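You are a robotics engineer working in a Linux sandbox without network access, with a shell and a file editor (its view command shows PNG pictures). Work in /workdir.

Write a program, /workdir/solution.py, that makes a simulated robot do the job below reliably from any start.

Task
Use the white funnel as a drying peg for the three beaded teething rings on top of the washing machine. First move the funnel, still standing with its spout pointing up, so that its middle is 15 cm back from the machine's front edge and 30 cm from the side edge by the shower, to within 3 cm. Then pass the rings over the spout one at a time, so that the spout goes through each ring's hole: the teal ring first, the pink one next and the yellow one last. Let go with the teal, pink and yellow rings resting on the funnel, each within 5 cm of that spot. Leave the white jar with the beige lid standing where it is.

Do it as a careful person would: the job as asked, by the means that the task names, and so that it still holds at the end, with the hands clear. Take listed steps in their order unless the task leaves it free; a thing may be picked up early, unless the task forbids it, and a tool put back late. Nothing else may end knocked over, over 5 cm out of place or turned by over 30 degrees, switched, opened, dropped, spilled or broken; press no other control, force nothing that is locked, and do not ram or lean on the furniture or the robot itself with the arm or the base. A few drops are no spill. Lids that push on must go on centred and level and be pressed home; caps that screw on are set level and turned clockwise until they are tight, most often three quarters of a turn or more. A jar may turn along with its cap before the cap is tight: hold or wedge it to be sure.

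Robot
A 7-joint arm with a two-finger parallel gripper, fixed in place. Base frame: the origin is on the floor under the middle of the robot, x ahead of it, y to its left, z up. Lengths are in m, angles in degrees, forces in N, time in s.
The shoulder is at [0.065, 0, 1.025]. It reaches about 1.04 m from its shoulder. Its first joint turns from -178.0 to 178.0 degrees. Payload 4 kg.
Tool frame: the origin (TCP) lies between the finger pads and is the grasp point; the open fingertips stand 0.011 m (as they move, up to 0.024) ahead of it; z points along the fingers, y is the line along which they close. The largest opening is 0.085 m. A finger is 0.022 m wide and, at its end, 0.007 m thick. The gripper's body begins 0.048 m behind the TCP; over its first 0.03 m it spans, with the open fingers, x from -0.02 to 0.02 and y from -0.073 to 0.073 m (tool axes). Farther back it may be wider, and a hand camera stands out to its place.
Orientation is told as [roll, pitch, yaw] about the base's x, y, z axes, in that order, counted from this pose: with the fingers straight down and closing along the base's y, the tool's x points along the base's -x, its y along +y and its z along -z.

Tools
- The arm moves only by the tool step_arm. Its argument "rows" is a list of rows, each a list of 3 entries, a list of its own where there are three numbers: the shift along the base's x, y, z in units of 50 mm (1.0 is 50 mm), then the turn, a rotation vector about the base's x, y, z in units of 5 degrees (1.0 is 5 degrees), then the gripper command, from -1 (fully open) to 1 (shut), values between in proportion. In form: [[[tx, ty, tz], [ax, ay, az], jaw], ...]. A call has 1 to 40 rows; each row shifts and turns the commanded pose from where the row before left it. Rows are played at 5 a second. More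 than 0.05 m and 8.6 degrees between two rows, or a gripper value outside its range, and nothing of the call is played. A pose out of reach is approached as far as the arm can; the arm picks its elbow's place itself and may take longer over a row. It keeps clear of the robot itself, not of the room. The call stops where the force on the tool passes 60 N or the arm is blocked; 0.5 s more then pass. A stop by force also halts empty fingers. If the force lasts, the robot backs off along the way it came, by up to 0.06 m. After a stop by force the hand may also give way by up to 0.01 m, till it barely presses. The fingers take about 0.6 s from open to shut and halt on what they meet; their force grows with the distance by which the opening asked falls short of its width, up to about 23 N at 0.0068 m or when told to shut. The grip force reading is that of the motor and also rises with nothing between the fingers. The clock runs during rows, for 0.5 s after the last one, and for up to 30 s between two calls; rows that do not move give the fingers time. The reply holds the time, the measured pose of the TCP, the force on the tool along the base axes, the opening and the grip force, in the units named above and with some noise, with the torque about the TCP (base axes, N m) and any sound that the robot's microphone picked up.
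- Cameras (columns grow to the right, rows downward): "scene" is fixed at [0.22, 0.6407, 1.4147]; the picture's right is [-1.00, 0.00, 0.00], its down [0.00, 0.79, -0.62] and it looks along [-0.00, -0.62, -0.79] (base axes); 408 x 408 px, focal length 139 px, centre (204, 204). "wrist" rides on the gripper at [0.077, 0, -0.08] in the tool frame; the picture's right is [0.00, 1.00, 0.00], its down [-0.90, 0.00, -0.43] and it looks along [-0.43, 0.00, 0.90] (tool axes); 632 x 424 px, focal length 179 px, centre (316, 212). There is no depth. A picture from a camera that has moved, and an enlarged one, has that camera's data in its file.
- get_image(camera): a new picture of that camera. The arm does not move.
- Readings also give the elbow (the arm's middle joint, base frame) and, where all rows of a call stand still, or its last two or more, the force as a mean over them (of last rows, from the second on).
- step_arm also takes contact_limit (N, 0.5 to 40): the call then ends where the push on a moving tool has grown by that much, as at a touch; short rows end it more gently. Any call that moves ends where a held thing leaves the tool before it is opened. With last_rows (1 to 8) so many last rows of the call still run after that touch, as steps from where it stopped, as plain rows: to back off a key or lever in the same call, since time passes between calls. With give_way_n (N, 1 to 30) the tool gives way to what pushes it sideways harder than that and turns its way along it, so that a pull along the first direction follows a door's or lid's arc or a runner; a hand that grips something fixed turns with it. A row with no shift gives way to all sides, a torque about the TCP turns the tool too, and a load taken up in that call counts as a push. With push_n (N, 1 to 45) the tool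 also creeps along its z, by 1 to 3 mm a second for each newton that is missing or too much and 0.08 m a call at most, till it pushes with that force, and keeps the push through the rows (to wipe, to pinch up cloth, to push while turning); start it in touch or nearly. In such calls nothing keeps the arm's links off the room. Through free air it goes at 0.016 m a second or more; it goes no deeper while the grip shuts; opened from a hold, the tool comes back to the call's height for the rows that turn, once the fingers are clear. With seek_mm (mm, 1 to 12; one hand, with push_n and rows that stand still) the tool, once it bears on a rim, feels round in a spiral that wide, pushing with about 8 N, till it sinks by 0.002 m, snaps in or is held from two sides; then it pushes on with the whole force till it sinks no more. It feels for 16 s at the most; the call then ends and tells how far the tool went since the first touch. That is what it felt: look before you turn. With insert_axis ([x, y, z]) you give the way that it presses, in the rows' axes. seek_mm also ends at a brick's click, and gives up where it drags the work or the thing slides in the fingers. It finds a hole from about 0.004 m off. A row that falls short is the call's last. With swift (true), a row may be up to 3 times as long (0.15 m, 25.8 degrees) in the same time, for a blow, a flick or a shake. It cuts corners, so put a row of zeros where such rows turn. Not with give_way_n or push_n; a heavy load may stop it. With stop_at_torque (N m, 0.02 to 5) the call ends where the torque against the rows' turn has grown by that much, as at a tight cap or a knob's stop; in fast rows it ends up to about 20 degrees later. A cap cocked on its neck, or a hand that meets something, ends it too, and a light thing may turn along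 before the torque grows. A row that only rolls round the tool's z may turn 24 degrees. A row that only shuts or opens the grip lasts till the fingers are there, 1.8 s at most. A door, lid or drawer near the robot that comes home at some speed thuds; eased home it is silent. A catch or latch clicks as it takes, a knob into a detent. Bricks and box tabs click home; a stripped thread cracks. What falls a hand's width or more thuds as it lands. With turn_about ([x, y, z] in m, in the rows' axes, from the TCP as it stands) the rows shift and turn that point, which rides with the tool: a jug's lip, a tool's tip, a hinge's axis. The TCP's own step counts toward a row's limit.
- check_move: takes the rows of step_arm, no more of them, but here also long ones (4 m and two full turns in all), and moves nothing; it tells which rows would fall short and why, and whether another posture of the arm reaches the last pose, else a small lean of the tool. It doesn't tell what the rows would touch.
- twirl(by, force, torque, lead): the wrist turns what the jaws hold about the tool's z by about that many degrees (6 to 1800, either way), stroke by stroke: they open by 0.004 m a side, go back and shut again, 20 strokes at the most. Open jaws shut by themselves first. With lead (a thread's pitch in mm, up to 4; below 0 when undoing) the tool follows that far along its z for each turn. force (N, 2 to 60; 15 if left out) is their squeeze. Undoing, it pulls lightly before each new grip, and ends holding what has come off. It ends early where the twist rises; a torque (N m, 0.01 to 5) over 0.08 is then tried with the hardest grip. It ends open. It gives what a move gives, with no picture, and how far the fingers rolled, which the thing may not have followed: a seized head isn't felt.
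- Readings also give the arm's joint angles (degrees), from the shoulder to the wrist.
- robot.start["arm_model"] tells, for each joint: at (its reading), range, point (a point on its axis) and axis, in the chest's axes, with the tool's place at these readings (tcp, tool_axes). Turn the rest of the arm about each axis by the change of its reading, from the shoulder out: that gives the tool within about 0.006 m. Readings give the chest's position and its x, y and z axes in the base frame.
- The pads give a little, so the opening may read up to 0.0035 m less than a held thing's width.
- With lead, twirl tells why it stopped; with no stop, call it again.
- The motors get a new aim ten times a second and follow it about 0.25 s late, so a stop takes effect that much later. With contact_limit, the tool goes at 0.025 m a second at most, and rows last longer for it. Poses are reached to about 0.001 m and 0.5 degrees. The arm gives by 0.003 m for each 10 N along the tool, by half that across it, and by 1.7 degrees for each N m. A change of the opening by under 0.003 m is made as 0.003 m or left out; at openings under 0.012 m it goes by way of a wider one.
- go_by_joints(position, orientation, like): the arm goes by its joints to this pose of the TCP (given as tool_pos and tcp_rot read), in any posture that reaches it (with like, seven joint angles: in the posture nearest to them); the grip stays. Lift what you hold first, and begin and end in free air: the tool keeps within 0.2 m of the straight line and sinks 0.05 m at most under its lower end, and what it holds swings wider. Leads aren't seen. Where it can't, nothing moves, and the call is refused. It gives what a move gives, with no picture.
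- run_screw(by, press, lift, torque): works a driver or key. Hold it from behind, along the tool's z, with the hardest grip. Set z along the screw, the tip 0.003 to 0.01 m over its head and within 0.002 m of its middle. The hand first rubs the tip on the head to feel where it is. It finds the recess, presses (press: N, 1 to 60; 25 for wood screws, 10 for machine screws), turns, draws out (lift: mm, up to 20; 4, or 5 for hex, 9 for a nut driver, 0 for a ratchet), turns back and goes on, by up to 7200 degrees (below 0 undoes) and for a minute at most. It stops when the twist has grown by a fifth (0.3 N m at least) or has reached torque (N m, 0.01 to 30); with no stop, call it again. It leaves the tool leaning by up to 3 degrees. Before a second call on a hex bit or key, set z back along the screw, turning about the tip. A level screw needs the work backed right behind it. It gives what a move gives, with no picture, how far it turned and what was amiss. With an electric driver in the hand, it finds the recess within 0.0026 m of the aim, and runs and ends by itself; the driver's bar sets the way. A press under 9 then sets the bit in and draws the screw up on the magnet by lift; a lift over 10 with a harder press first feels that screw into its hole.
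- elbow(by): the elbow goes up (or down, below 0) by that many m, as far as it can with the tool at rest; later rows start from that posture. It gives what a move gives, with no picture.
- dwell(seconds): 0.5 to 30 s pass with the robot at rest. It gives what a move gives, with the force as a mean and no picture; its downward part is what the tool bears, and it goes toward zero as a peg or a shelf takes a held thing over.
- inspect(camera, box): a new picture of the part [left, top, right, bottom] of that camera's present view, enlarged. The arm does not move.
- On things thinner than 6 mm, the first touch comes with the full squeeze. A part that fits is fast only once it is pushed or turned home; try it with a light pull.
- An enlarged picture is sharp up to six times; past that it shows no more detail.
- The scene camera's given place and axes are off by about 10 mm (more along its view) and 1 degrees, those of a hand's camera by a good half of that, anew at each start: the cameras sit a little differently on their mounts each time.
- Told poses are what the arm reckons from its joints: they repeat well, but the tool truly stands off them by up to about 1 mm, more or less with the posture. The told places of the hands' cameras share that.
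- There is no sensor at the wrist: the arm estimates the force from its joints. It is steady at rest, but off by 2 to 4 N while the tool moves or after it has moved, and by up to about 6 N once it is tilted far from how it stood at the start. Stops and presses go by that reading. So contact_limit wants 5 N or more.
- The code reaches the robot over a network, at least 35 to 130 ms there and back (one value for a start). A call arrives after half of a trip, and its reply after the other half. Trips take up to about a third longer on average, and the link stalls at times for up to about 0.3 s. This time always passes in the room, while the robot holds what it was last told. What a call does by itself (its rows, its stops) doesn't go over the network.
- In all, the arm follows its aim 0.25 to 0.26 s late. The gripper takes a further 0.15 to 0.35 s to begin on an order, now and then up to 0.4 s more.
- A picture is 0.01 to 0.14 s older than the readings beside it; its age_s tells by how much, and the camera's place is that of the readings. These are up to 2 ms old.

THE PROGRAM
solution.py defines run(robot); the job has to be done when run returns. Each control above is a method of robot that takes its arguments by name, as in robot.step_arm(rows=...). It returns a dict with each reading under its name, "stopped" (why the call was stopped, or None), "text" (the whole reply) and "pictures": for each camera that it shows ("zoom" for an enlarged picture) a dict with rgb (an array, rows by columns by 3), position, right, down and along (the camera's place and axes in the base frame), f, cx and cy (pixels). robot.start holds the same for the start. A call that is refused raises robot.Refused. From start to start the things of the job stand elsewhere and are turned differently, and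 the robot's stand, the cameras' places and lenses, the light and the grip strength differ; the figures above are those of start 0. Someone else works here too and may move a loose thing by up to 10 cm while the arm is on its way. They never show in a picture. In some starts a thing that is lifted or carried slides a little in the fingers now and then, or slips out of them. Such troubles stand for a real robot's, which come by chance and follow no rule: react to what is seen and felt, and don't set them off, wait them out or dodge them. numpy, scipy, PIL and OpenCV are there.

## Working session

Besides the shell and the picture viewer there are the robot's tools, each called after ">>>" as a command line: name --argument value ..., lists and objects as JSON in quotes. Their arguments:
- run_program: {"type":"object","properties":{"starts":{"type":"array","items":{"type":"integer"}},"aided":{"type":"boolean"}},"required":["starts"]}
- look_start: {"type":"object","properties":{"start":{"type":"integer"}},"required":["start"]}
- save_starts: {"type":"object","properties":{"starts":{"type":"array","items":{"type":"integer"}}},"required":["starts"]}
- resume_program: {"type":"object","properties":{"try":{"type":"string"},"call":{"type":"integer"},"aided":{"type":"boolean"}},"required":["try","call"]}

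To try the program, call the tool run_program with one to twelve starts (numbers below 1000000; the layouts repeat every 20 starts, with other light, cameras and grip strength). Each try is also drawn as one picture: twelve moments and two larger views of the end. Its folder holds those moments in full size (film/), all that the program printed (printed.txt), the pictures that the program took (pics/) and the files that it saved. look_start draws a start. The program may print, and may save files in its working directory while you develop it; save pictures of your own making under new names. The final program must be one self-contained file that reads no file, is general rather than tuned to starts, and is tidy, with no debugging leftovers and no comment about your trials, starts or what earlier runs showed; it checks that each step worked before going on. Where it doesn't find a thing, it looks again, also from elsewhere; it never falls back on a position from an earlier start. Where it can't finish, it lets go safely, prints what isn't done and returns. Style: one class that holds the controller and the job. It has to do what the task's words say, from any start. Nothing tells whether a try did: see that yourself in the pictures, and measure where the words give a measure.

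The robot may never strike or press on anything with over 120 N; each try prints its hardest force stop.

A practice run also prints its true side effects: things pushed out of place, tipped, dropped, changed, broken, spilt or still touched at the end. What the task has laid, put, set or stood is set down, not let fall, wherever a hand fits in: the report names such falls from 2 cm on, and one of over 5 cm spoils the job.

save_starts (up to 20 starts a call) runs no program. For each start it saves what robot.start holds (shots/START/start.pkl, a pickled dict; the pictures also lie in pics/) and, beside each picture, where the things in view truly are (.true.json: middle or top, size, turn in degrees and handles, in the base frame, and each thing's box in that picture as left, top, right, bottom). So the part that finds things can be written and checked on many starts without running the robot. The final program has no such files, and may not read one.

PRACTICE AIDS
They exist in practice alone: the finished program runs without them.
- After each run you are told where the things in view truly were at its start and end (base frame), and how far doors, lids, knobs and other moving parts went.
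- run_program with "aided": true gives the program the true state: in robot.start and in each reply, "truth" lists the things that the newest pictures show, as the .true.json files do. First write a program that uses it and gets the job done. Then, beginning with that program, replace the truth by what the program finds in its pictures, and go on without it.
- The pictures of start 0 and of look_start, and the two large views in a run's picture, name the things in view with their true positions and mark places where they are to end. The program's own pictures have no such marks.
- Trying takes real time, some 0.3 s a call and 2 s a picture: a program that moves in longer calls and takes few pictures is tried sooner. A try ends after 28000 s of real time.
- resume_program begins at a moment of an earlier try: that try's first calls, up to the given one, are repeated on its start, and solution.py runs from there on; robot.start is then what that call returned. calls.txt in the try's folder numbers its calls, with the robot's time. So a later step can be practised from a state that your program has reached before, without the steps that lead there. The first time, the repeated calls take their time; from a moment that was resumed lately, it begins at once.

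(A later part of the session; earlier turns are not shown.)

```bash
cd /workdir && cat part1.py
```

```text
"""Stand the funnel on its spot on the washing machine and pass three rings over its spout.

Everything is located with the wrist camera, whose mount is first calibrated on the outline of
the open gripper. The hand works tilted, so that the camera looks straight down and the spout
passes beside the palm while a ring is lowered all the way to its seat.
Lengths are in metres and angles in degrees unless a name says otherwise.
"""

import contextlib

import cv2
import numpy as np
from scipy.ndimage import map_coordinates
from scipy.optimize import least_squares
from scipy.spatial.transform import Rotation

# The job.
ORDER = ("teal", "pink", "yellow")
SPOT_FROM_FRONT = 0.15
SPOT_FROM_SIDE = 0.30
SPOT_TOLERANCE = 0.02
MOST_STEPS = 24

# The washing machine; the cabinet and the shower screen are measured from its front and side edge.
TOP_Z = 0.85
TOP_WIDTH = 0.60
CABINET_FROM_FRONT = 0.345
SCREEN_FROM_SIDE = 0.06

# The things on it.
FUNNEL_RADIUS = 0.0575
CONE_HEIGHT = 0.07
SPOUT_RADIUS = 0.008
SPOUT_Z = TOP_Z + 0.125
JAR_RADIUS = 0.046
LID_RADIUS = 0.033
LID_Z = TOP_Z + 0.147
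BEADS = 11
BEAD_CIRCLE = 0.0278
BEAD_RADIUS = 0.0092
RING_RADIUS = BEAD_CIRCLE + BEAD_RADIUS
RING_HEIGHT = 0.017
RING_Z = TOP_Z + RING_HEIGHT / 2
FIRST_SEAT_Z = TOP_Z + 0.068

# Direction and least strength of each colour in the white-balanced chroma plane.
HUES = {"teal": (207, 0.15), "pink": (10, 0.075), "yellow": (84, 0.28), "beige": (78, 0.04)}

# A ring counts as seen when this many points of its outline, about 1 mm apart, fit its shape.
LEAST_OUTLINE = 100

# The nominal wrist camera (its place, and its right, down and along axes) in the tool frame.
CAMERA_PLACE = np.array([0.0764, -0.0004, -0.0784])
CAMERA_AXES = np.array([[0, 1, 0], [-0.9027, 0, -0.4302], [-0.4302, 0, 0.9027]])

# Straight edges in the outline of one half of the open gripper: end points in the tool frame, mm.
GRIPPER_EDGES = np.array([
    [[6.5, -43.1, 10.8], [-6.5, -43.25, 11.1]],
    [[-11.55, -43.4, 4.0], [-10.65, -42.9, -25.0]],
    [[-10.9, -46.2, -26.65], [-10.45, -44.3, -26.9]],
    [[9.9, -14.8, -48.9], [9.9, -8.5, -48.9]],
    [[9.95, -6.9, -49.25], [9.9, -1.5, -50.65]],
    [[10.15, -15.4, -49.8], [10.05, -15.4, -50.6]],
    [[7.2, -56.05, -23.5], [7.2, -56.05, -13.0]],
])

# The robot and how it is driven.
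SHOULDER = np.array([0.065, 0.0, 1.025])
WRIST_BEHIND_TCP = 0.31
WRIST_REACH = (0.26, 0.70)
FULL_OPENING = 0.085
SPOUT_OPENING = 0.045
RING_OPENING = 0.06
TILT = 20.0
TRAVEL_Z = LID_Z + 0.04
TOUCH = 7.0
ROW_TIME, ROW_SHIFT, ROW_TURN, MOST_ROWS = 0.2, 0.05, 5.0, 40

UP = np.array([0.0, 0.0, 1.0])


# ---------------------------------------------------------------- geometry

def level(heading):
    """The horizontal unit vector of a heading."""
    return np.array([np.cos(np.radians(heading)), np.sin(np.radians(heading)), 0.0])


def bearing(vector):
    """The heading of a vector."""
    return np.degrees(np.arctan2(vector[1], vector[0]))


def wrapped(angle):
    return (angle + 180.0) % 360.0 - 180.0


def at_height(point, z):
    return np.array([point[0], point[1], z])


def apart(a, b):
    """Horizontal distance."""
    return np.linalg.norm(np.asarray(a)[..., :2] - np.asarray(b)[..., :2], axis=-1)


def plane_grid(centre, heading, half_width, half_depth, step):
    """Points of a level grid whose columns run to the right of the heading and rows along it."""
    across = np.arange(-round(half_width / step), round(half_width / step) + 1) * step
    along = np.arange(-round(half_depth / step), round(half_depth / step) + 1) * step
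    return centre + across[None, :, None] * level(heading - 90) + along[:, None, None] * level(heading)


def attitude(heading, tilt):
    """Tool axes (columns) with the fingers leaning forward along the heading and the camera on top."""
    sin, cos = np.sin(np.radians(tilt)), np.cos(np.radians(tilt))
    ahead = level(heading)
    return np.column_stack([cos * ahead + sin * UP, level(heading - 90), sin * ahead - cos * UP])


def fingertip(opening):
    """How far the fingertips stand ahead of the TCP; they swing forward on their links as they close."""
    return np.sqrt(0.057 ** 2 - (opening / 2 - 0.006) ** 2) - 0.0325


def finger_depth(opening):
    """How far the lowest corner of the fingers lies under the TCP of the tilted hand."""
    return fingertip(opening) * np.cos(np.radians(TILT)) + 0.011 * np.sin(np.radians(TILT)) + 0.001


def hand_balls(opening):
    """The hand, its camera and the wrist as balls (x, y, z, radius) in the tool frame."""
    half, tip = opening / 2, fingertip(opening)
    side = [(x, half + 0.0035, tip - 0.0035, 0.004) for x in (-0.0075, 0, 0.0075)]
    side += [(x, half + 0.007, tip - back, 0.007) for x in (-0.005, 0.005) for back in (0.015, 0.028)]
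    side += [(x, half + 0.014, tip - 0.045, 0.014) for x in (-0.006, 0.006)]
    side += [(0, 0.042 + half / 4, -0.063, 0.022), (0, 0.045, -0.09, 0.022), (0, 0.02, -0.068, 0.02),
             (0.055, 0.025, -0.17, 0.03)]
    middle = [(0.083, 0, -0.092, 0.03), (0.055, 0, -0.115, 0.02), (0, 0, -0.11, 0.042), (0, 0, -0.16, 0.048),
              (0, 0, -0.22, 0.05), (0, 0, -WRIST_BEHIND_TCP, 0.065)]
    return np.vstack([side, np.array(side) * [1, -1, 1, 1], middle])


def off_post(points, post):
    """Distance of points from an upright cylinder, given as (place, radius, height of its top)."""
    place, radius, top = post
    beside, above = apart(points, place) - radius, points[..., 2] - top
    return np.hypot(np.maximum(beside, 0), np.maximum(above, 0)) + np.minimum(np.maximum(beside, above), 0)


def seat_z(number):
    """Height of a ring's centre on the funnel; the lowest ring has number 0."""
    return FIRST_SEAT_Z + number * RING_HEIGHT


# ---------------------------------------------------------------- pictures

def on_mount(position, axes, mount):
    """A camera's place and axes, corrected by a shift and a rotation vector in its own frame."""
    return position + mount[:3] @ axes, Rotation.from_rotvec(mount[3:6]).as_matrix() @ axes


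def make_view(picture, mount):
    """A picture's camera geometry with its brightness and white-balanced chroma."""
    told = np.array([picture["right"], picture["down"], picture["along"]], float)
    position, axes = on_mount(np.array(picture["position"], float), told, mount)
    rgb = cv2.GaussianBlur(np.asarray(picture["rgb"], np.float32), (0, 0), 0.7)
    grey = rgb.mean(2) + 1e-3
    bright = grey >= np.percentile(grey, 60)
    white = np.median(rgb[bright] / grey[bright][:, None], 0)
    full = float(np.percentile(grey, 90))
    log = np.log(rgb / white / full + 0.04)
    chroma = np.dstack([log[..., 0] - log[..., 1], (log[..., 0] + log[..., 1]) / 2 - log[..., 2]])
    return {"position": position, "axes": axes, "f": picture["f"], "grey": grey / full, "chroma": chroma,
            "centre": np.array([picture["cx"], picture["cy"]]) - 0.5}


def project(view, points):
    local = (np.asarray(points) - view["position"]) @ view["axes"].T
    return view["centre"] + view["f"] * local[..., :2] / np.maximum(local[..., 2:], 1e-3)


def rays(view, pixels):
    flat = (np.asarray(pixels, float) - view["centre"]) / view["f"]
    way = np.concatenate([flat, np.ones_like(flat[..., :1])], -1) @ view["axes"]
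    return way / np.linalg.norm(way, axis=-1, keepdims=True)


def sample(view, image, grid, outside=0.0):
    """The image as it appears on a grid of points in the room."""
    pixels = np.clip(project(view, grid), -1e4, 1e4).astype(np.float32)
    return cv2.remap(image.astype(np.float32), pixels, None, cv2.INTER_LINEAR,
                     borderMode=cv2.BORDER_CONSTANT, borderValue=outside)


def blurred(image, sigma):
    return cv2.GaussianBlur(image, (0, 0), sigma)


def band_mean(image, inner, outer):
    """At each pixel, the mean over the band between two radii (in pixels)."""
    span = np.arange(-int(outer) - 1, int(outer) + 2)
    radius = np.hypot(span[:, None], span[None, :])
    kernel = ((radius >= inner) & (radius <= outer)).astype(np.float32)
    return cv2.filter2D(image, -1, kernel / kernel.sum(), borderType=cv2.BORDER_CONSTANT)


def peak(score, grid):
    """The grid point with the highest score, and that score."""
    index = np.unravel_index(np.argmax(score), score.shape)
    return grid[index].copy(), float(score[index])


def colour_mask(view, colour):
    hue, least = HUES[colour]
    along, across = view["chroma"] @ level(hue)[:2], view["chroma"] @ level(hue + 90)[:2]
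    mask = (along > least + 0.02 / view["grey"]) & (np.abs(across) < 0.03 + 0.4 * along)
    if colour == "beige":
        return mask & (along < HUES["yellow"][1]) & (view["grey"] > 0.6)
    return mask & (view["grey"] > 0.04)


# ---------------------------------------------------------------- finding things

def fit_mount(view):
    """The camera's mounting error, from the open gripper's outline against a bright ground.

    Returns the mount and the share of the modelled outline that it explains.
    """
    dark = (cv2.resize(view["grey"], None, fx=2, fy=2, interpolation=cv2.INTER_CUBIC) < 0.42).astype(np.uint8)
    field = cv2.distanceTransform(1 - dark, cv2.DIST_L2, 5) - cv2.distanceTransform(dark, cv2.DIST_L2, 5)
    field = blurred((field - np.sign(field) / 2) / 2, 1.5)
    half = np.linspace(GRIPPER_EDGES[:, 0], GRIPPER_EDGES[:, 1], 8).reshape(-1, 3) / 1000
    outline = np.vstack([half, half * [1, -1, 1]])

    def off_outline(points, position=CAMERA_PLACE, axes=CAMERA_AXES):
        pixels = project(dict(view, position=position, axes=axes), points) * 2 + 0.5
        return map_coordinates(field, [pixels[..., 1], pixels[..., 0]], order=1, cval=50.0)

    def misfit(x):
        return off_outline(outline, *on_mount(CAMERA_PLACE, CAMERA_AXES, x)) - x[6]

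    span = np.linspace(-0.018, 0.018, 25)
    shifts = np.stack(np.meshgrid(span, span, span), -1).reshape(-1, 3)
    rough = np.minimum(np.abs(off_outline(outline[::3] - (shifts @ CAMERA_AXES)[:, None])), 10).mean(1)
    fits = []
    for shift in shifts[np.argsort(rough)[:4]]:
        x = np.r_[shift, np.zeros(4)]
        for tolerance in (4.0, 1.5, 0.5):
            fit = least_squares(lambda x: np.r_[misfit(x), 10 * x[3:6], x[6]], x, loss="cauchy",
                                f_scale=tolerance, x_scale=[1e-3] * 3 + [3e-3] * 3 + [1], max_nfev=40)
            x = fit.x
        fits.append(fit)
    best = min(fits, key=lambda fit: fit.cost).x
    return best[:6], float(np.mean(np.abs(misfit(best)) < 0.7))


def find_top(view, near, headings, reach, step):
    """The machine's top as a bright rectangle, with the middle of its front edge within reach of near.

    Returns that middle, the heading from the front to the back, and how clear the edges are (to 1).
    """
    wide, deep, gap = round(TOP_WIDTH / 2 / step), round(0.14 / step), max(1, round(0.004 / step))
    best = (near, headings[0], -1.0)
    for heading in headings:
        grid = plane_grid(near, heading, reach + 0.32, reach + 0.30, step)
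        grey = sample(view, view["grey"], grid, np.nan)

        def rise(axis):
            before, after = np.roll(grey, gap, axis), np.roll(grey, -gap, axis)
            return np.nan_to_num(np.tanh((after - before) / 0.25) * (np.maximum(before, after) > 0.7))

        front = cv2.blur(rise(0), (2 * wide + 1, 1))
        sides = np.roll(cv2.blur(rise(1), (1, 2 * deep + 1)), -deep, 0)
        score = (front + np.roll(sides, wide, 1) - np.roll(sides, -wide, 1)) / 3
        middle, clear = peak(np.where(apart(grid, near) <= reach, score, -1), grid)
        if clear > best[2]:
            best = (middle, heading, clear)
    return best


def spot_ring(view, colour, grid, step):
    """Where on the grid a ring of this colour lies, and how complete it looks (to 1)."""
    mask = sample(view, colour_mask(view, colour), grid)
    score = (band_mean(mask, (BEAD_CIRCLE - 0.006) / step, (BEAD_CIRCLE + 0.006) / step)
             - 0.5 * band_mean(mask, 0, 0.012 / step)
             - band_mean(mask, (RING_RADIUS + 0.006) / step, (RING_RADIUS + 0.016) / step))
    return peak(score, grid)


def spot_beads(view, colour, grid, step):
    """The grid points of a patch of this colour that may be a ring in any attitude, or None."""
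    mask = sample(view, colour_mask(view, colour), grid)
    middle, share = peak(band_mean(mask, 0, RING_RADIUS / step), grid)
    return grid[(mask > 0.5) & (apart(grid, middle) < RING_RADIUS + 0.015)] if share > 0.15 else None


def spot_lid(view, grid, step):
    """Where on the grid the jar's beige lid is, and how complete it looks (to 1)."""
    mask = sample(view, colour_mask(view, "beige"), grid)
    score = (band_mean(mask, 0, LID_RADIUS / step)
             - 0.5 * band_mean(mask, LID_RADIUS / step + 1, (LID_RADIUS + 0.012) / step))
    return peak(score, grid)


def hole_map(view, grid, step):
    """How much each grid point looks like the spout's tip: a dark dot with brightness all round (to 1)."""
    grey = blurred(sample(view, view["grey"], grid), 0.0004 / step)

    def brightest(angle):
        shifts = np.round(np.outer([0.0053, 0.0064, 0.0075, 0.0086], level(angle)[:2]) / step).astype(int)
        return np.max([np.roll(grey, tuple(shift), (0, 1)) for shift in shifts], 0)

    around = np.min([brightest(angle) for angle in range(0, 360, 30)], 0)
    return (around - band_mean(grey, 0, 0.004 / step)) / (around + 0.15)


def circle_map(view, grid, step):
    """How much of the two circular edges of the spout's tip shows about each grid point (to 1)."""
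    beads = sample(view, np.any([colour_mask(view, colour) for colour in ORDER], 0), grid)
    down, right = np.gradient(blurred(np.log(sample(view, view["grey"], grid) + 0.05), 0.0003 / step), step)
    edges = (right + 1j * down) ** 2 / (right ** 2 + down ** 2 + 900) * (blurred(beads, 0.001 / step) < 0.1)
    span = np.arange(-round(0.007 / step), round(0.007 / step) + 1) * step
    spokes = span[None, :] + 1j * span[:, None]
    band = (np.abs(spokes) >= 0.0038) & (np.abs(spokes) <= 0.0064)
    kernel = band * np.exp(2j * np.angle(spokes)) / band.sum()
    return cv2.filter2D(edges.real, -1, kernel.real) + cv2.filter2D(edges.imag, -1, kernel.imag)


def spot_spout(view, near, reach):
    """The spout's tip, if the view shows it within reach of near."""
    step = 0.0003
    grid = plane_grid(near, 0, reach + 0.012, reach + 0.012, step)
    score = circle_map(view, grid, step) + blurred(np.maximum(hole_map(view, grid, step), 0), 0.0006 / step)
    tip, clear = peak(score * (apart(grid, near) < reach), grid)
    return tip if clear > 0.65 else None


def rim_map(view, grid, step):
    """How much of the thin shadow round the funnel's rim shows about each grid point (to 1)."""
    grey = np.log(sample(view, view["grey"], grid) + 0.05)
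    shadow = np.tanh((blurred(grey, 0.005 / step) - blurred(grey, 0.001 / step)) / 0.015)
    return (band_mean(shadow, FUNNEL_RADIUS / step, (FUNNEL_RADIUS + 0.004) / step)
            - band_mean(shadow, (FUNNEL_RADIUS - 0.007) / step, (FUNNEL_RADIUS - 0.002) / step)) / 2


def spot_funnel(view, grid, step):
    """Where on the grid (at the spout's height) an upright funnel stands, and how clearly."""
    slack = np.ones((5, 5), np.uint8)
    rim = cv2.dilate(rim_map(view, grid - (SPOUT_Z - TOP_Z) * UP, step), slack)
    return peak(rim * (1 + 2 * np.clip(hole_map(view, grid, step), 0, 1)), grid)


def bead_centres(centre, lean, phase):
    """The beads of a ring that leans by a rotation vector (rad) and is turned by phase (rad)."""
    angles = phase + np.arange(BEADS) * 2 * np.pi / BEADS
    flat = BEAD_CIRCLE * np.column_stack([np.cos(angles), np.sin(angles), np.zeros(BEADS)])
    return centre + Rotation.from_rotvec([lean[0], lean[1], 0]).apply(flat)


def ring_outline(view, colour, near):
    """Rays through the outline of the bead-sized patches of a colour round a point, about 1 mm apart."""
    per_mm = view["f"] / np.linalg.norm(near - view["position"]) / 1000
    bead = cv2.getStructuringElement(cv2.MORPH_ELLIPSE, (2 * int(3 * per_mm) + 1,) * 2)
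    mask = cv2.morphologyEx(cv2.medianBlur(colour_mask(view, colour).astype(np.uint8), 5), cv2.MORPH_OPEN, bead)
    edge = mask > cv2.erode(mask, np.ones((3, 3), np.uint8))
    edge &= cv2.erode(np.where(mask, np.float32(1), view["grey"]), np.ones((9, 9), np.uint8)) > 0.09
    outline = rays(view, np.argwhere(edge)[:, ::-1])
    outline = outline[np.linalg.norm(np.cross(outline, near - view["position"]), axis=1) < RING_RADIUS + 0.02]
    return outline[np.random.default_rng(0).random(len(outline)) < 0.8 / per_mm]


def fit_ring(view, colour, near, across=np.zeros(3), flattened=1.0):
    """Fits a circle of beads to the outline of a ring of this colour, starting from near.

    A grip flattens the soft ring along the unit vector across, to about the given part of its width.
    Returns the ring's centre and normal, or None if too little of such a ring shows.
    """
    outline, guess = ring_outline(view, colour, near), near - view["position"]
    if len(outline) < LEAST_OUTLINE:
        return None

    def rounding(x):
        return np.eye(3) + (1 / x[7] - 1) * np.outer(across, across)

    def misfit(x):
        way, beads = outline @ rounding(x), bead_centres(x[:3] @ rounding(x), x[3:5], x[5])
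        nearest = ((beads ** 2).sum(1) - (way @ beads.T) ** 2 / (way ** 2).sum(1)[:, None]).min(1)
        return 1000 * (np.sqrt(np.maximum(nearest, 0)) - x[6])

    start = np.r_[guess, 0, 0, 0, BEAD_RADIUS, flattened]
    leeway = np.array([0.04, 0.04, 0.06, 2, 2, 2, 0.0015, 0.3])

    def solve(x, tolerance):
        return least_squares(
            lambda x: np.r_[misfit(x), 2 * x[3:5], 3000 * (x[6] - BEAD_RADIUS), 10 * (x[7] - flattened)],
            x, bounds=(start - leeway, start + leeway), loss="cauchy", f_scale=tolerance,
            x_scale=[1e-3] * 3 + [0.05] * 3 + [1e-3, 0.03], max_nfev=25)

    fits = []
    for lean in ((0, 0), (0.6, 0), (-0.6, 0), (0, 0.6), (0, -0.6)):
        for phase in np.arange(3) * 2 * np.pi / BEADS / 3:
            for tolerance in (1.0, 3.0):
                fits.append(solve(solve(start + np.r_[0, 0, 0, lean, phase, 0, 0], tolerance).x, 0.5))
        best = min(fits, key=lambda fit: fit.cost).x
        fitting = np.abs(misfit(best)) < 0.8
        if fitting.mean() > 0.85:
            break
    if fitting.sum() < max(LEAST_OUTLINE, len(outline) / 2):
        return None
    normal = Rotation.from_rotvec([*best[3:5], 0]).apply(UP) @ rounding(best)
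    return {"centre": view["position"] + best[:3], "normal": normal / np.linalg.norm(normal) * np.sign(normal[2]),
            "n": (int(fitting.sum()), len(fitting)), "s": best[7]}
```

```bash
cd /workdir && wc part2.py && sed -n 1,420p part2.py
```

```text
  630  3503 32580 part2.py


# ---------------------------------------------------------------- the job

class RingPegJob:
    """Drives the arm and does the job. A step that cannot go on raises RuntimeError."""

    def __init__(self, robot):
        self.robot = robot
        self.lens = robot.start["pictures"]["wrist"]
        self.mount = np.zeros(6)
        self.opening = FULL_OPENING
        self.heading = bearing(robot.start["tool_pos"] - SHOULDER) + robot.start["joint angles"][6]
        self.read(robot.start)
        self.front = None       # middle of the top's front edge
        self.back = None        # heading from the machine's front to its back
        self.funnel = None      # tip of the spout
        self.jar = None
        self.loose = {}         # colour: centre of each ring that is not on the funnel
        self.stack = []         # colours on the funnel, lowest first
        self.held = None        # "funnel" or a ring's colour

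    # ------------------------------------------------------------ motion

    def read(self, reply):
        self.position = np.array(reply["tool_pos"], float)
        self.axes = Rotation.from_euler("xyz", reply["tcp_rot"], degrees=True).as_matrix() * [-1, 1, -1]
        self.heading += wrapped(bearing(self.axes[:, 1]) + 90 - self.heading)
        self.tilt = np.degrees(np.arctan2(self.axes[2, 0], -self.axes[2, 2]))
        self.width = reply["width"]
        self.stopped = reply.get("stopped") or ""

    def holding(self):
        """Whether the fingers still feel the thing that they took."""
        if self.held == "funnel":
            return 0.005 < self.width < 0.022
        return self.held is not None and self.width > 0.03

    def play(self, steps, **options):
        """Plays (shift, rotation vector) steps at the present opening; False if they were cut short."""
        jaw = 1 - 2 * self.opening / FULL_OPENING
        rows = [[(shift / ROW_SHIFT).tolist(), (turn / ROW_TURN).tolist(), jaw] for shift, turn in steps]
        for first in range(0, len(rows), MOST_ROWS):
            self.read(self.robot.step_arm(rows=rows[first:first + MOST_ROWS], **options))
            if self.stopped:
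                return False
        return True

    def glide(self, position, heading, tilt, speed, **options):
        """Eases along a straight line to a pose; False if it was stopped or fell short."""
        shift = position - self.position
        turn = np.array([heading - self.heading, tilt - self.tilt])
        roll = Rotation.from_matrix(self.axes @ attitude(self.heading, self.tilt).T).as_rotvec()
        swing = np.linalg.norm(turn) + np.degrees(np.linalg.norm(roll))
        count = int(np.ceil(max(np.linalg.norm(shift) / speed / ROW_TIME, swing / 5, 1)))
        done = np.r_[(1 - np.cos(np.linspace(0, np.pi, count + 1))) / 2, 1]
        poses = [Rotation.from_rotvec(roll * (1 - part))
                 * Rotation.from_matrix(attitude(*([self.heading, self.tilt] + part * turn))) for part in done]
        steps = [(shift * part, (after * before.inv()).as_rotvec(degrees=True))
                 for part, before, after in zip(np.diff(done), poses, poses[1:])]
        return self.play(steps, **options) and np.linalg.norm(position - self.position) < 0.005

    def move(self, position, heading=None, tilt=TILT, speed=0.15, **options):
        """Glides to a pose; True on arrival.

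        It goes on after a stop for a slip if the thing is still held, and after the arm's own guard has halted it.
        """
        heading = self.heading if heading is None else heading
        for _ in range(4):
            if self.glide(position, heading, tilt, speed, **options):
                return True
            if "robot's body" in self.stopped:
                speed /= 2
            elif not (self.held and "left the tool" in self.stopped
                      and self.set_opening(self.opening) and self.holding()):
                break
        return False

    def settle_at(self, position, heading):
        """Moves slowly to a pose nearby and corrects what the arm falls short by."""
        for _ in range(3):
            if not self.move(position, heading, speed=0.06):
                return False
            if np.linalg.norm(position - self.position) < 0.0008:
                break
        return True

    def lower_to(self, position, heading):
        """Goes down gently; False at a touch, which counts once it has been felt twice."""
        return any(self.move(position, heading, speed=0.035, contact_limit=TOUCH) for _ in range(2))

    def pause(self):
        return self.play([(np.zeros(3), np.zeros(3))] * 3)

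    def set_opening(self, opening):
        """Drives the fingers and waits until they are at rest; False if they do not come to rest."""
        self.opening = opening
        for _ in range(10):
            before = self.width
            if self.pause() and abs(self.width - before) < 0.001:
                return True
        return False

    def let_go(self):
        self.set_opening(SPOUT_OPENING if self.held == "funnel" else FULL_OPENING)
        self.held = None

    def rise(self):
        """Straight up until the hand is over everything on the top."""
        return self.position[2] > TRAVEL_Z - 0.005 or self.move(at_height(self.position, TRAVEL_Z), tilt=self.tilt)

    def swing(self, position, heading, tilt):
        """Goes to a pose by the joints, if the arm can, and ends with the elbow up and the shoulder untwisted."""
        axes = attitude(heading, tilt)
        azimuth = bearing(position - WRIST_BEHIND_TCP * axes[:, 2] - SHOULDER)
        orientation = Rotation.from_matrix(axes * [-1, 1, -1]).as_euler("xyz", degrees=True)
        with contextlib.suppress(self.robot.Refused):
            self.read(self.robot.go_by_joints(position=position.tolist(), orientation=orientation.tolist(),
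                                              like=[azimuth, 10, 0, 95, 0, 70, wrapped(heading - azimuth)]))

    def travel(self, position, heading, tilt=TILT):
        """Takes the empty hand up, and then open over the things to a pose at or above the travel height.

        Coming down from a lookout, the upper arm passes the vertical, where a straight line may twist the shoulder.
        """
        if not self.rise():
            return False
        if self.position[2] > TRAVEL_Z + 0.1 > position[2]:
            self.swing(position + 0.02 * UP, heading, tilt)
        self.opening = FULL_OPENING
        return self.move(position, heading, tilt)

    # ------------------------------------------------------------ planning

    def on_top(self, right, back, z):
        """The point so far right of the front edge's middle and so far back from it."""
        return at_height(self.front + right * level(self.back - 90) + back * level(self.back), z)

    def top_coordinates(self, points):
        return (points - self.front) @ level(self.back - 90), (points - self.front) @ level(self.back)

    def inside_edges(self, points):
        """How far points lie inside the free part of the top."""
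        right, back = self.top_coordinates(points)
        return np.minimum(TOP_WIDTH / 2 - np.abs(right), np.minimum(back, CABINET_FROM_FRONT - back))

    def spot(self):
        """Where the funnel belongs; the shower is on the right of the machine."""
        return self.on_top(TOP_WIDTH / 2 - SPOT_FROM_SIDE, SPOT_FROM_FRONT, SPOUT_Z)

    def posts(self, ignore=()):
        """The things on the top as upright cylinders."""
        posts = [(centre, RING_RADIUS, 2 * centre[2] - TOP_Z)
                 for colour, centre in self.loose.items() if colour not in ignore]
        if self.jar is not None:
            posts.append((self.jar, JAR_RADIUS, LID_Z))
        if self.funnel is not None and "funnel" not in ignore:
            radii = np.linspace(FUNNEL_RADIUS, SPOUT_RADIUS, 6)
            tops = np.r_[TOP_Z + np.arange(1, 6) * CONE_HEIGHT / 5, SPOUT_Z]
            posts += [(self.funnel, radius, top) for radius, top in zip(radii, tops)]
            if self.stack:
                posts.append((self.funnel, RING_RADIUS, seat_z(len(self.stack) - 0.5)))
        return posts

    def room(self, positions, heading, opening, ignore):
        """The least gap that the hand has to things, cabinet and shower screen at each position."""
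        balls = hand_balls(opening)
        centres = positions[..., None, :] + balls[:, :3] @ attitude(heading, TILT).T
        right, back = self.top_coordinates(centres)
        gaps = [CABINET_FROM_FRONT - back, TOP_WIDTH / 2 + SCREEN_FROM_SIDE - right]
        gaps += [off_post(centres, post) for post in self.posts(ignore)]
        return (np.min(gaps, 0) - balls[:, 3]).min(-1)

    def best_heading(self, positions, opening, ignore, liked=None, normal=UP):
        """The heading that suits the arm, leaves the hand room at all positions and is near the liked one.

        A leaning ring, given by its normal, is best gripped across its level diameter.
        """
        positions = np.atleast_2d(positions)
        outward = bearing(positions.mean(0) - SHOULDER)
        liked = outward if liked is None else liked

        def merit(heading):
            axes = attitude(heading, TILT)
            reach = np.linalg.norm(positions - WRIST_BEHIND_TCP * axes[:, 2] - SHOULDER, axis=1)
            ease = min(reach.min() - WRIST_REACH[0], WRIST_REACH[1] - reach.max(), 0.015)
            room = self.room(positions, heading, opening, ignore).min()
            return (2 * min(room, 0.008) + min(room, 0.025) + ease
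                    - 0.05 * abs(normal @ axes[:, 1]) - 1e-4 * abs(heading - liked))

        return max(outward + np.arange(-112.0, 113, 4), key=merit)

    def gap_to_things(self, points, radius, ignore, above=TOP_Z):
        """The gap that a disc, carried at a height, has to the things at each of the points."""
        gaps = [apart(points, place) - size - radius for place, size, top in self.posts(ignore) if top > above]
        return np.min(gaps + [np.ones(points.shape[:-1])], 0)

    def funnel_target(self):
        """The spot, shifted a little if something stands very close to it, and the gap there."""
        places = plane_grid(self.spot(), self.back, 0.016, 0.016, 0.002).reshape(-1, 3)
        places = places[apart(places, self.spot()) <= 0.0161]
        gaps = self.gap_to_things(places, FUNNEL_RADIUS, ["funnel"])
        best = np.argmax(2 * np.minimum(gaps, 0.008) - apart(places, self.spot()))
        return places[best], gaps[best]

    def funnel_route(self, target):
        """The lowest lift and a corner point with which the funnel gets to the target untouched."""
        corners = plane_grid(self.on_top(0, 0.16, SPOUT_Z), self.back, 0.24, 0.10, 0.02).reshape(-1, 3)
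        corners = np.vstack([(self.funnel + target) / 2, corners])
        ways = np.concatenate([np.linspace(self.funnel, corners, 20), np.linspace(corners, target, 20)])
        length = apart(corners, self.funnel) + apart(corners, target)
        for lift in (0.008, RING_HEIGHT + 0.012, LID_Z - TOP_Z + 0.015):
            gaps = self.gap_to_things(ways, FUNNEL_RADIUS, ["funnel"], TOP_Z + lift - 0.005)
            clear = gaps.min(0) >= min(0.012, gaps[0, 0] - 0.001, gaps[-1, 0] - 0.001)
            if clear.any():
                break
        return lift, corners[np.argmin(length + ~clear)]

    def free_place(self, colour):
        """A place with room for a ring, near the hand, well inside the edges and off the funnel's spot."""
        places = plane_grid(self.on_top(0, 0.17, RING_Z), self.back, 0.21, 0.07, 0.01).reshape(-1, 3)
        gaps = np.minimum(self.gap_to_things(places, RING_RADIUS, [colour]),
                          apart(places, self.spot()) - FUNNEL_RADIUS - RING_RADIUS)
        return places[np.argmax(np.minimum(gaps, 0.04) - 0.1 * apart(places, self.position))]

    # ------------------------------------------------------------ seeing

    def look(self):
        return make_view(self.robot.get_image(camera="wrist")["pictures"]["wrist"], self.mount)

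    def enlarge(self, middle, half_height):
        """An enlarged view of the part of the wrist picture round a pixel."""
        size = np.array(self.lens["rgb"].shape[1::-1])
        half = size * min(0.5, max(half_height / size[1], 1 / 12))
        middle = np.clip(middle, half, size - half)
        box = np.round(np.r_[middle - half, middle + half]).astype(int).tolist()
        return make_view(self.robot.inspect(camera="wrist", box=box)["pictures"]["zoom"], self.mount)

    def look_at(self, point, radius):
        """An enlarged view of everything within a radius of a point."""
        position, axes = on_mount(self.position + self.axes @ CAMERA_PLACE, CAMERA_AXES @ self.axes.T, self.mount)
        camera = {"position": position, "axes": axes, "f": self.lens["f"],
                  "centre": np.array([self.lens["cx"], self.lens["cy"]])}
        depth = max((point - position) @ axes[2], 0.02)
        return self.enlarge(project(camera, point), self.lens["f"] * radius / depth)

    def top_grid(self, z, step):
        return plane_grid(self.on_top(0, 0.165, z), self.back, 0.35, 0.215, step)

    def find_machine(self):
        """Looks round from near the shoulder for a top of the machine's size with rings on it."""
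        first = make_view(self.lens, self.mount)
        grid = plane_grid(at_height(SHOULDER, RING_Z), 0, 0.9, 0.9, 0.004)
        ring, clear = max((spot_ring(first, colour, grid, 0.004) for colour in ORDER), key=lambda seen: seen[1])
        outward = bearing((ring if clear > 0.6 else self.position) - SHOULDER)
        for azimuth in outward + np.array([0, -30, 30, -60, 60]):
            self.move(at_height(SHOULDER + 0.3 * level(azimuth), TOP_Z + 0.35), azimuth)
            view = self.look()
            rings = [centre for centre, clear in (spot_ring(view, colour, grid, 0.004) for colour in ORDER)
                     if clear > 0.6]
            if rings:
                near = at_height(np.mean(rings, 0), TOP_Z)
                headings = bearing(near - SHOULDER) + np.arange(-60, 61, 2.0)
                self.front, self.back, clear = find_top(view, near, headings, 0.4, 0.005)
                if clear > 0.35 and min(self.inside_edges(np.array(rings))) > -0.02:
                    return
        raise RuntimeError("the washing machine's top was not found")

    def calibrate(self):
        """Finds how the wrist camera sits on its mount, with the white top behind the gripper."""
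        height, width = self.lens["rgb"].shape[:2]
        for right in (0.0, -0.07, 0.07):
            self.travel(self.on_top(right, 0.19, TRAVEL_Z + 0.02), self.back, 50.0)
            self.mount = np.zeros(6)
            self.mount, share = fit_mount(self.enlarge(np.array([width / 2, height * 0.75]), height / 4))
            if share > 0.75:
                return
        raise RuntimeError("the wrist camera could not be calibrated")

    def measure_top(self):
        for back in (0.0, 0.05, -0.04):
            self.travel(self.on_top(0, back, TOP_Z + 0.33), self.back)
            front, heading, clear = find_top(self.look(), self.front, self.back + np.arange(-4, 4.1, 0.5), 0.04, 0.002)
            if clear > 0.4:
                self.front, self.back = front, heading
                return
        raise RuntimeError("the edges of the machine's top are not clear")

    def note_things(self, view):
        """Takes note of the jar and the loose rings that a view shows; returns their names."""
        seen = set()
        lid, clear = spot_lid(view, self.top_grid(LID_Z, 0.002), 0.002)
        if clear > 0.6:
            if clear > 0.85 or self.jar is None or apart(lid, self.jar) > 0.025:
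                self.jar = lid
            seen.add("jar")
        grid = self.top_grid(RING_Z, 0.002)
        for colour in set(ORDER) - {self.held, *self.stack}:
            centre, clear = spot_ring(view, colour, grid, 0.002)
            if clear > 0.4:
                self.loose[colour] = centre
                seen.add(colour)
        return seen

    def note_beads(self, view, colours):
        """Takes note of rings that show only as a patch, as one on its edge does; returns their names."""
        grid = plane_grid(self.on_top(0, CABINET_FROM_FRONT / 2, RING_Z), self.back,
                          TOP_WIDTH / 2, CABINET_FROM_FRONT / 2, 0.002)
        patches = {colour: spot_beads(view, colour, grid, 0.002) for colour in colours}
        seen = {colour: beads.mean(0) for colour, beads in patches.items() if beads is not None}
        self.loose.update(seen)
        return set(seen)

    def note_funnel(self, view):
        """Takes note of the funnel if a view shows it standing upright; returns its name if so."""
        tip, clear = spot_funnel(view, self.top_grid(SPOUT_Z, 0.001), 0.001)
        if clear < 0.55:
            return set()
        self.funnel = tip
        return {"funnel"}

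    def survey(self):
        """Looks over the whole top, and from other places too while something is missing."""
        missing = {"funnel", *ORDER} - set(self.stack) | ({"jar"} if self.jar is None else set())
        glimpsed = set()
        for right, back in ((0, 0), (0.14, 0.02), (-0.14, 0.02), (0, 0.12), (0.2, 0.1), (-0.2, 0.1)):
            place = self.on_top(right, back, TOP_Z + 0.33)
            if np.linalg.norm(place - self.position) > 0.01:
                self.travel(place, self.back)
            closer = self.look_at(self.on_top(0, 0.15, TOP_Z), 0.27)
            missing -= self.note_funnel(closer) | self.note_things(closer)
            if missing:
                missing -= self.note_things(self.look())
            if not missing:
                return
            glimpsed |= self.note_beads(closer, missing.intersection(ORDER) - glimpsed)
        missing -= glimpsed
        if missing & {"funnel", "jar", *ORDER[len(self.stack):][:1]}:
            raise RuntimeError("not seen on the top: " + ", ".join(sorted(missing)))

    def hover_over_funnel(self, heading):
        """Brings the camera straight over the spout and measures it; returns that view, or None."""
        for _ in range(3):
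            camera = attitude(heading, TILT) @ CAMERA_PLACE
            self.travel(at_height(self.funnel - camera, TRAVEL_Z + 0.01), heading)
            view = self.look_at(at_height(self.funnel, TOP_Z), 0.10)
            tip = spot_spout(view, self.funnel, 0.04)
            if tip is None:
                return None
            moved, self.funnel = apart(tip, self.funnel), tip
            if moved < 0.012:
                return view
        return None

    def see_spout(self, reach):
        """Measures the spout's tip again; False if it is not within reach of where it was."""
        tip = spot_spout(self.look_at(self.funnel, 0.04), self.funnel, reach)
        if tip is not None:
            self.funnel = tip
        return tip is not None

    def see_top_ring(self):
        """Whether the uppermost ring still lies where the funnel was."""
        seat = at_height(self.funnel, seat_z(len(self.stack) - 1))
        grid = plane_grid(seat, 0, 0.07, 0.07, 0.001)
        centre, clear = spot_ring(self.look_at(seat, 0.06), self.stack[-1], grid, 0.001)
        return clear > 0.25 and apart(centre, seat) < 0.015

    def funnel_is_there(self):
        """A check from close by, where rings behind the spout's tip make it hard to see."""
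        return self.see_top_ring() if self.stack else self.see_spout(0.008)

    # ------------------------------------------------------------ the funnel

    def spout_grip(self, tip, heading):
        """The TCP for pads on the spout, above any rings."""
        z = max(SPOUT_Z - 0.015, seat_z(len(self.stack) - 0.5) + finger_depth(0.012) + 0.003)
        return at_height(tip - 0.006 * level(heading), z)

    def move_funnel(self):
        """Takes the funnel by its spout and carries it, just off the top, to its spot."""
        way = np.linspace(self.spout_grip(self.funnel, self.back), self.spout_grip(self.spot(), self.back), 6)
        heading = self.best_heading(way, SPOUT_OPENING, ["funnel"])
        if self.hover_over_funnel(heading) is None:
            return
        self.note_things(self.look())
        target, gap = self.funnel_target()
        if gap < 0.002:
            return
        self.opening = SPOUT_OPENING
        above = at_height(self.spout_grip(self.funnel, heading), SPOUT_Z + 0.04)
        if not (self.settle_at(above, heading) and self.funnel_is_there()
                and self.lower_to(self.spout_grip(self.funnel, heading), heading)
                and self.funnel_is_there()):
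            return
        self.held = "funnel"
        self.set_opening(0.0)
        lift, corner = self.funnel_route(target)
        for point in (self.funnel, corner, target):
            if not (self.holding() and self.move(self.spout_grip(point, heading) + lift * UP, heading, speed=0.06)):
                break
        self.set_funnel_down()

    def set_funnel_down(self):
        """Lowers the funnel, if it is still in the fingers, onto the top and lets go."""
        if self.holding():
            tip = self.position + 0.006 * level(self.heading)
            self.lower_to(self.spout_grip(tip, self.heading), self.heading)
        self.let_go()

    # ------------------------------------------------------------ the rings

    def ring_grip(self, centre, heading):
        """The TCP for pads that span a ring at its widest, just clear of what it lies on."""
        return centre + (finger_depth(2 * RING_RADIUS) - RING_HEIGHT / 2 + 0.002) * UP - 0.003 * level(heading)

    def see_loose_ring(self, colour, radius):
        """Measures a loose ring where it was last seen; returns its normal, or None if it is not there."""
        ring = fit_ring(self.look_at(self.loose[colour], radius), colour, self.loose[colour])
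        if ring is None:
```

```bash
cd /workdir && sed -n 420,640p part2.py; ls runs/021_start117*; cat runs/021_start117*/calls.txt | head -20; sed -n 1,12p runs/021_start117*/trace.txt | cut -c1-500
```

```text
        if ring is None:
            return None
        flat = ring["normal"][2] > np.cos(np.radians(10)) and ring["centre"][2] < RING_Z + 0.008
        self.loose[colour] = at_height(ring["centre"], RING_Z) if flat else ring["centre"] - 0.002 * UP
        return UP if flat else ring["normal"]

    def see_held_ring(self, most_lean):
        """The centre of the ring in the fingers, or None unless it is seen there and is level enough."""
        expected = self.position - self.ring_grip(np.zeros(3), self.heading)
        ring = fit_ring(self.look_at(expected, 0.06), self.held, expected, self.axes[:, 1], self.width / 0.066)
        if ring is None or np.linalg.norm(ring["centre"] - expected) > 0.02:
            return None
        return ring["centre"] if ring["normal"][2] > np.cos(np.radians(most_lean)) else None

    def tip_over(self, view, colour):
        """Nudges a ring flat, to the side with more room, if the view from above shows it on its edge; True if so."""
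        grid = plane_grid(at_height(self.loose[colour], TOP_Z + RING_RADIUS), 0, 0.07, 0.07, 0.001)
        beads = spot_beads(view, colour, grid, 0.001)
        if beads is None:
            return False
        spread, ways = np.linalg.eigh(np.cov(beads[:, :2].T))
        if np.sqrt(spread[0]) > 0.01:
            return False
        centre, sides = beads.mean(0), np.outer([1, -1], np.r_[ways[:, 0], 0])
        lying = centre + RING_RADIUS * sides
        side = sides[np.argmax(np.minimum(self.gap_to_things(lying, RING_RADIUS, [colour]),
                                          3 * (self.inside_edges(lying) - RING_RADIUS)))]
        start, end = way = centre + np.outer([-0.03, 0.012], side) + (0.01 + finger_depth(0.0)) * UP
        heading = self.best_heading(way, 0.0, [colour])
        if self.room(way, heading, 0.0, [colour]).min() < 0:
            return False
        self.set_opening(0.0)
        if (self.move(at_height(start, TRAVEL_Z), heading) and self.move(start + 0.04 * UP, heading, speed=0.1)
                and self.lower_to(start, heading)):
            self.move(end, heading, speed=0.035, contact_limit=TOUCH)
        return True

    def pick_ring(self, colour):
        """Grips a ring across its outside and lifts it; True if it came up with the hand."""
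        heading = self.best_heading(self.ring_grip(self.loose[colour], self.back), FULL_OPENING, [colour])
        self.travel(at_height(self.loose[colour] - 0.02 * level(heading), TRAVEL_Z), heading)
        view = self.look()
        self.note_things(view)
        if self.tip_over(view, colour):
            return False
        normal = self.see_loose_ring(colour, 0.07)
        if normal is None:
            return False
        centre = self.loose[colour]
        heading = self.best_heading(self.ring_grip(centre, heading), FULL_OPENING, [colour], normal=normal)
        grip = self.ring_grip(centre, heading)
        if self.room(grip, heading, FULL_OPENING, [colour]) < -0.005:
            raise RuntimeError(f"the hand has no room at the {colour} ring")
        if not (self.move(at_height(grip, TRAVEL_Z), heading) and self.move(grip + 0.03 * UP, heading, speed=0.1)):
            return False
        if self.see_loose_ring(colour, 0.055) is None or apart(self.loose[colour], centre) > 0.008:
            return False
        grip = self.ring_grip(self.loose[colour], heading)
        if not (self.settle_at(grip + 0.018 * UP, heading) and self.lower_to(grip, heading)):
            return False
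        self.held = colour
        self.opening = RING_OPENING
        self.pause()
        self.opening = 0.0
        self.move(grip + 0.004 * UP, heading)       # the fingertips swing down as they close
        if self.set_opening(0.0) and self.holding():
            self.move(grip + (RING_HEIGHT + 0.018) * UP, heading, speed=0.05)
            if self.holding():
                return True
        self.let_go()
        return False

    def carry_ring(self, place, heading):
        """Takes the held ring over a place, no higher than the things on the way demand."""
        headings = np.linspace(self.heading, heading, 16)
        for z in np.arange(self.position[2], max(self.position[2], TRAVEL_Z) + 0.01, 0.015):
            way = np.linspace(at_height(self.position, z), at_height(place, z), 16)
            rooms = [self.room(point, turn, self.width, [self.held]) for point, turn in zip(way, headings)]
            gaps = np.minimum(rooms, self.gap_to_things(way, RING_RADIUS, [self.held], z - 0.028))
            if gaps.min() >= min(0.008, gaps[0] - 0.001):
                break
        return ((z == self.position[2] or self.move(way[0], speed=0.1))
                and self.move(way[-1], heading, speed=0.1))

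    def bring_to_spout(self):
        """Carries the held ring to the funnel and up, until the camera looks past it down the spout.

        It comes from the left and stays low for long, so that it would not fall off the top if it slipped.
        """
        grip = self.ring_grip(at_height(self.funnel, seat_z(len(self.stack))), self.back)
        heading = self.best_heading(grip, FULL_OPENING, ["funnel", self.held], liked=self.back - 100)
        beside = self.funnel - (FUNNEL_RADIUS + RING_RADIUS + 0.02) * level(heading)
        short_of = self.ring_grip(self.funnel + 0.028 * UP - (RING_RADIUS + 0.015) * level(heading), heading)
        if apart(self.position, self.funnel) > RING_RADIUS and not self.carry_ring(beside, heading):
            return False
        return self.move(at_height(self.position, short_of[2])) and self.move(short_of, heading, speed=0.1)

    def thread_ring(self):
        """Passes the held ring over the spout and lowers it to its seat; False if it cannot go on."""
        if not (self.bring_to_spout() and self.see_spout(0.012)):
            return False
        if self.stack and not self.see_top_ring():
            self.stack.pop()
            return False
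        heading = self.heading
        for _ in range(8):
            centre = self.see_held_ring(most_lean=35)
            if centre is None:
                return False
            centred = self.position + at_height(self.funnel - centre, 0)
            if centre[2] < SPOUT_Z - 0.006 and apart(centre, self.funnel) < 0.012:
                self.lower_to(centred + (seat_z(len(self.stack)) + 0.008 - centre[2]) * UP, heading)
                return True
            if centre[2] < SPOUT_Z + 0.018:
                self.move(self.position + (SPOUT_Z + 0.028 - centre[2]) * UP, heading, speed=0.06)
            elif apart(centre, self.funnel) > 0.002:
                self.move(centred, heading, speed=0.08)
            else:
                self.lower_to(centred + (SPOUT_Z - 0.012 - centre[2]) * UP, heading)
        return False

    def lay_ring_down(self):
        """Takes the ring, if it is still in the fingers, down to a free place on the top and lets go."""
        if self.holding() and (self.position[2] > SPOUT_Z or apart(self.position, self.funnel) < RING_RADIUS):
            self.rise()
            self.note_funnel(self.look_at(self.funnel - 0.1 * UP, 0.18))
        for _ in range(3):
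            place = self.free_place(self.held)
            heading = self.best_heading(self.ring_grip(place, self.back), FULL_OPENING, [self.held], self.heading)
            grip = self.ring_grip(place, heading) + 0.004 * UP
            if not self.holding() or (self.carry_ring(grip, heading) and self.move(grip + 0.03 * UP, speed=0.1)):
                break
        if self.holding():
            self.lower_to(at_height(self.position, grip[2]), self.heading)
        self.let_go()

    def ring_is_seated(self, colour):
        """Looks down the spout: True if the ring lies round it, below its tip."""
        view = self.hover_over_funnel(self.heading)
        ring = view and fit_ring(view, colour, at_height(self.funnel, seat_z(len(self.stack))))
        return bool(ring) and apart(ring["centre"], self.funnel) < 0.015 and ring["centre"][2] < SPOUT_Z - 0.01

    def place_ring(self, colour):
        """One try at getting a ring onto the funnel. A ring that sits badly in the fingers is laid down again."""
        if not self.pick_ring(colour):
            return
        threaded = self.see_held_ring(most_lean=20) is not None and self.thread_ring()
        if self.holding() and not threaded:
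            self.lay_ring_down()
            return
        self.let_go()
        if ORDER[len(self.stack)] == colour and self.ring_is_seated(colour):
            self.stack.append(colour)
            del self.loose[colour]

    def clear_spot(self):
        """Lays aside the ring that is in the way of the funnel."""
        in_the_way = [colour for colour, centre in self.loose.items()
                      if apart(centre, self.spot()) < FUNNEL_RADIUS + RING_RADIUS + 0.01]
        if not in_the_way:
            raise RuntimeError("the jar stands too close to the funnel's spot")
        if self.pick_ring(in_the_way[0]):
            self.lay_ring_down()

    # ------------------------------------------------------------ the whole job

    def undone(self):
        """What is still to do, as far as the pictures have shown."""
        placed = self.funnel is not None and apart(self.funnel, self.spot()) <= SPOT_TOLERANCE
        return ([] if placed else ["funnel"]) + list(ORDER[len(self.stack):])

    def work(self):
        """Looks at the top and takes the next step that it calls for, until none is left."""
        self.find_machine()
        self.calibrate()
        self.measure_top()
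        for _ in range(MOST_STEPS):
            self.survey()
            undone = self.undone()
            if not undone:
                return
            if undone[0] != "funnel":
                self.place_ring(undone[0])
            elif self.funnel_target()[1] < 0.002:
                self.clear_spot()
            else:
                self.move_funnel()
        raise RuntimeError("too many tries came to nothing")

    def withdraw(self):
        """Puts down whatever is in the fingers and takes the hand up out of the way."""
        if self.held == "funnel":
            self.set_funnel_down()
        elif self.held:
            self.lay_ring_down()
        self.rise()

    def run(self):
        try:
            self.work()
        except (RuntimeError, self.robot.Refused) as trouble:
            print(f"Stopped: {trouble}. Not in place: {', '.join(self.undone()) or 'unknown'}.")
            with contextlib.suppress(self.robot.Refused):
                self.withdraw()
        else:
            print(f"Done: the funnel is {1000 * apart(self.funnel, self.spot()):.0f} mm from its spot "
                  f"and bears the rings in the order {', '.join(self.stack)}.")


def run(robot):
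    RingPegJob(robot).run()
calls.txt
film
film.png
pics
printed.txt
solution.py
trace.txt
1 10.3 s step_arm
2 12.7 s step_arm
3 12.8 s get_image
4 19.5 s go_by_joints
5 25.6 s step_arm
6 26.6 s step_arm
7 26.7 s inspect
8 28.2 s step_arm
9 29.1 s step_arm
10 29.2 s get_image
11 31.8 s step_arm
12 32.7 s step_arm
13 32.8 s inspect
14 33.0 s get_image
15 35.3 s step_arm
16 36.1 s step_arm
17 36.1 s inspect
18 36.3 s get_image
19 38.4 s step_arm
20 39.2 s step_arm
#1 t=10.3 n=40 [0.2337, 0.2334, 1.1962] [-0.1, 18.6, -138.2] F[-0.1, -1.8, -1.5] w=0.0852 g=0.2 j=[-56, 22, -141, 94, 26, 89, -40]  
#2 t=12.7 n=9 [0.2237, 0.2537, 1.1998] [0.0, 20.1, -122.2] F[-2.3, -2.2, -0.8] w=0.0852 g=0.1 j=[-50, 24, -138, 94, 26, 87, -28]  
#3 get_image
find_top() -> ([0.3957, 0.1815, 0.85], 46.05, 0.5912)
#4 t=19.5 n=0 [0.5277, 0.318, 1.0772] [-0.1, 49.8, -134.2] F[-1.7, 0.1, -2.3] w=0.0852 g=0.0 j=[12, 10, -16, 111, -48, 16, 61]  
#5 t=25.6 n=40 [0.5276, 0.3181, 1.0713] [-0.2, 50.1, -38.4] F[-4.1, -1.4, 0.9] w=0.0852 g=0.1 j=[8, 63, -40, 23, -14, 118, 102]  ['out of reach, approached as far as the arm can: row 26 (row 26: joint 6 at its end (1 is at the shoulder); short by 0.001 m and 6.0 degrees)']
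#6 t=26.6 n=34 [0.5277, 0.3179, 1.0712] [0.0, 50.1, -37.9] F[-3.8, -0.8, 1.0] w=0.0852 g=0.0 j=[7, 65, -53, 22, -3, 118, 100]  ['out of reach, approached as far as the arm can: row 1 (row 1: joint 6 at its end (1 is at the shoulder); short by 0.0 m and 7.0 degrees)']
#7 inspect
fit_mount() -> ([0.0015, -0.0002, -0.0154, 0.0069, 0.0048, -0.0101], 0.9554)
#8 t=28.2 n=40 [0.5276, 0.3154, 1.0727] [1.6, 49.8, -36.1] F[-3.1, -0.7, 0.5] w=0.0852 g=0.1 j=[7, 64, -51, 23, -4, 117, 101]  ['out of reach, approached as far as the arm can: row 4 (row 4: joint 6 at its end (1 is at the shoulder); short by 0.002 m and 3.0 degrees)']
#9 t=29.1 n=15 [0.5268, 0.3142, 1.0729] [1.6, 49.7, -35.6] F[-3.1, -0.8, 0.5] w=0.0852 g=0.1 j=[6, 66, -60, 23, 3, 118, 100]  ['out of reach, approached as far as the arm can: row 1 (row 1: joint 6 at its end (1 is at the shoulder); short by 0.004 m and 5.0 degrees)']
#10 get_image
```

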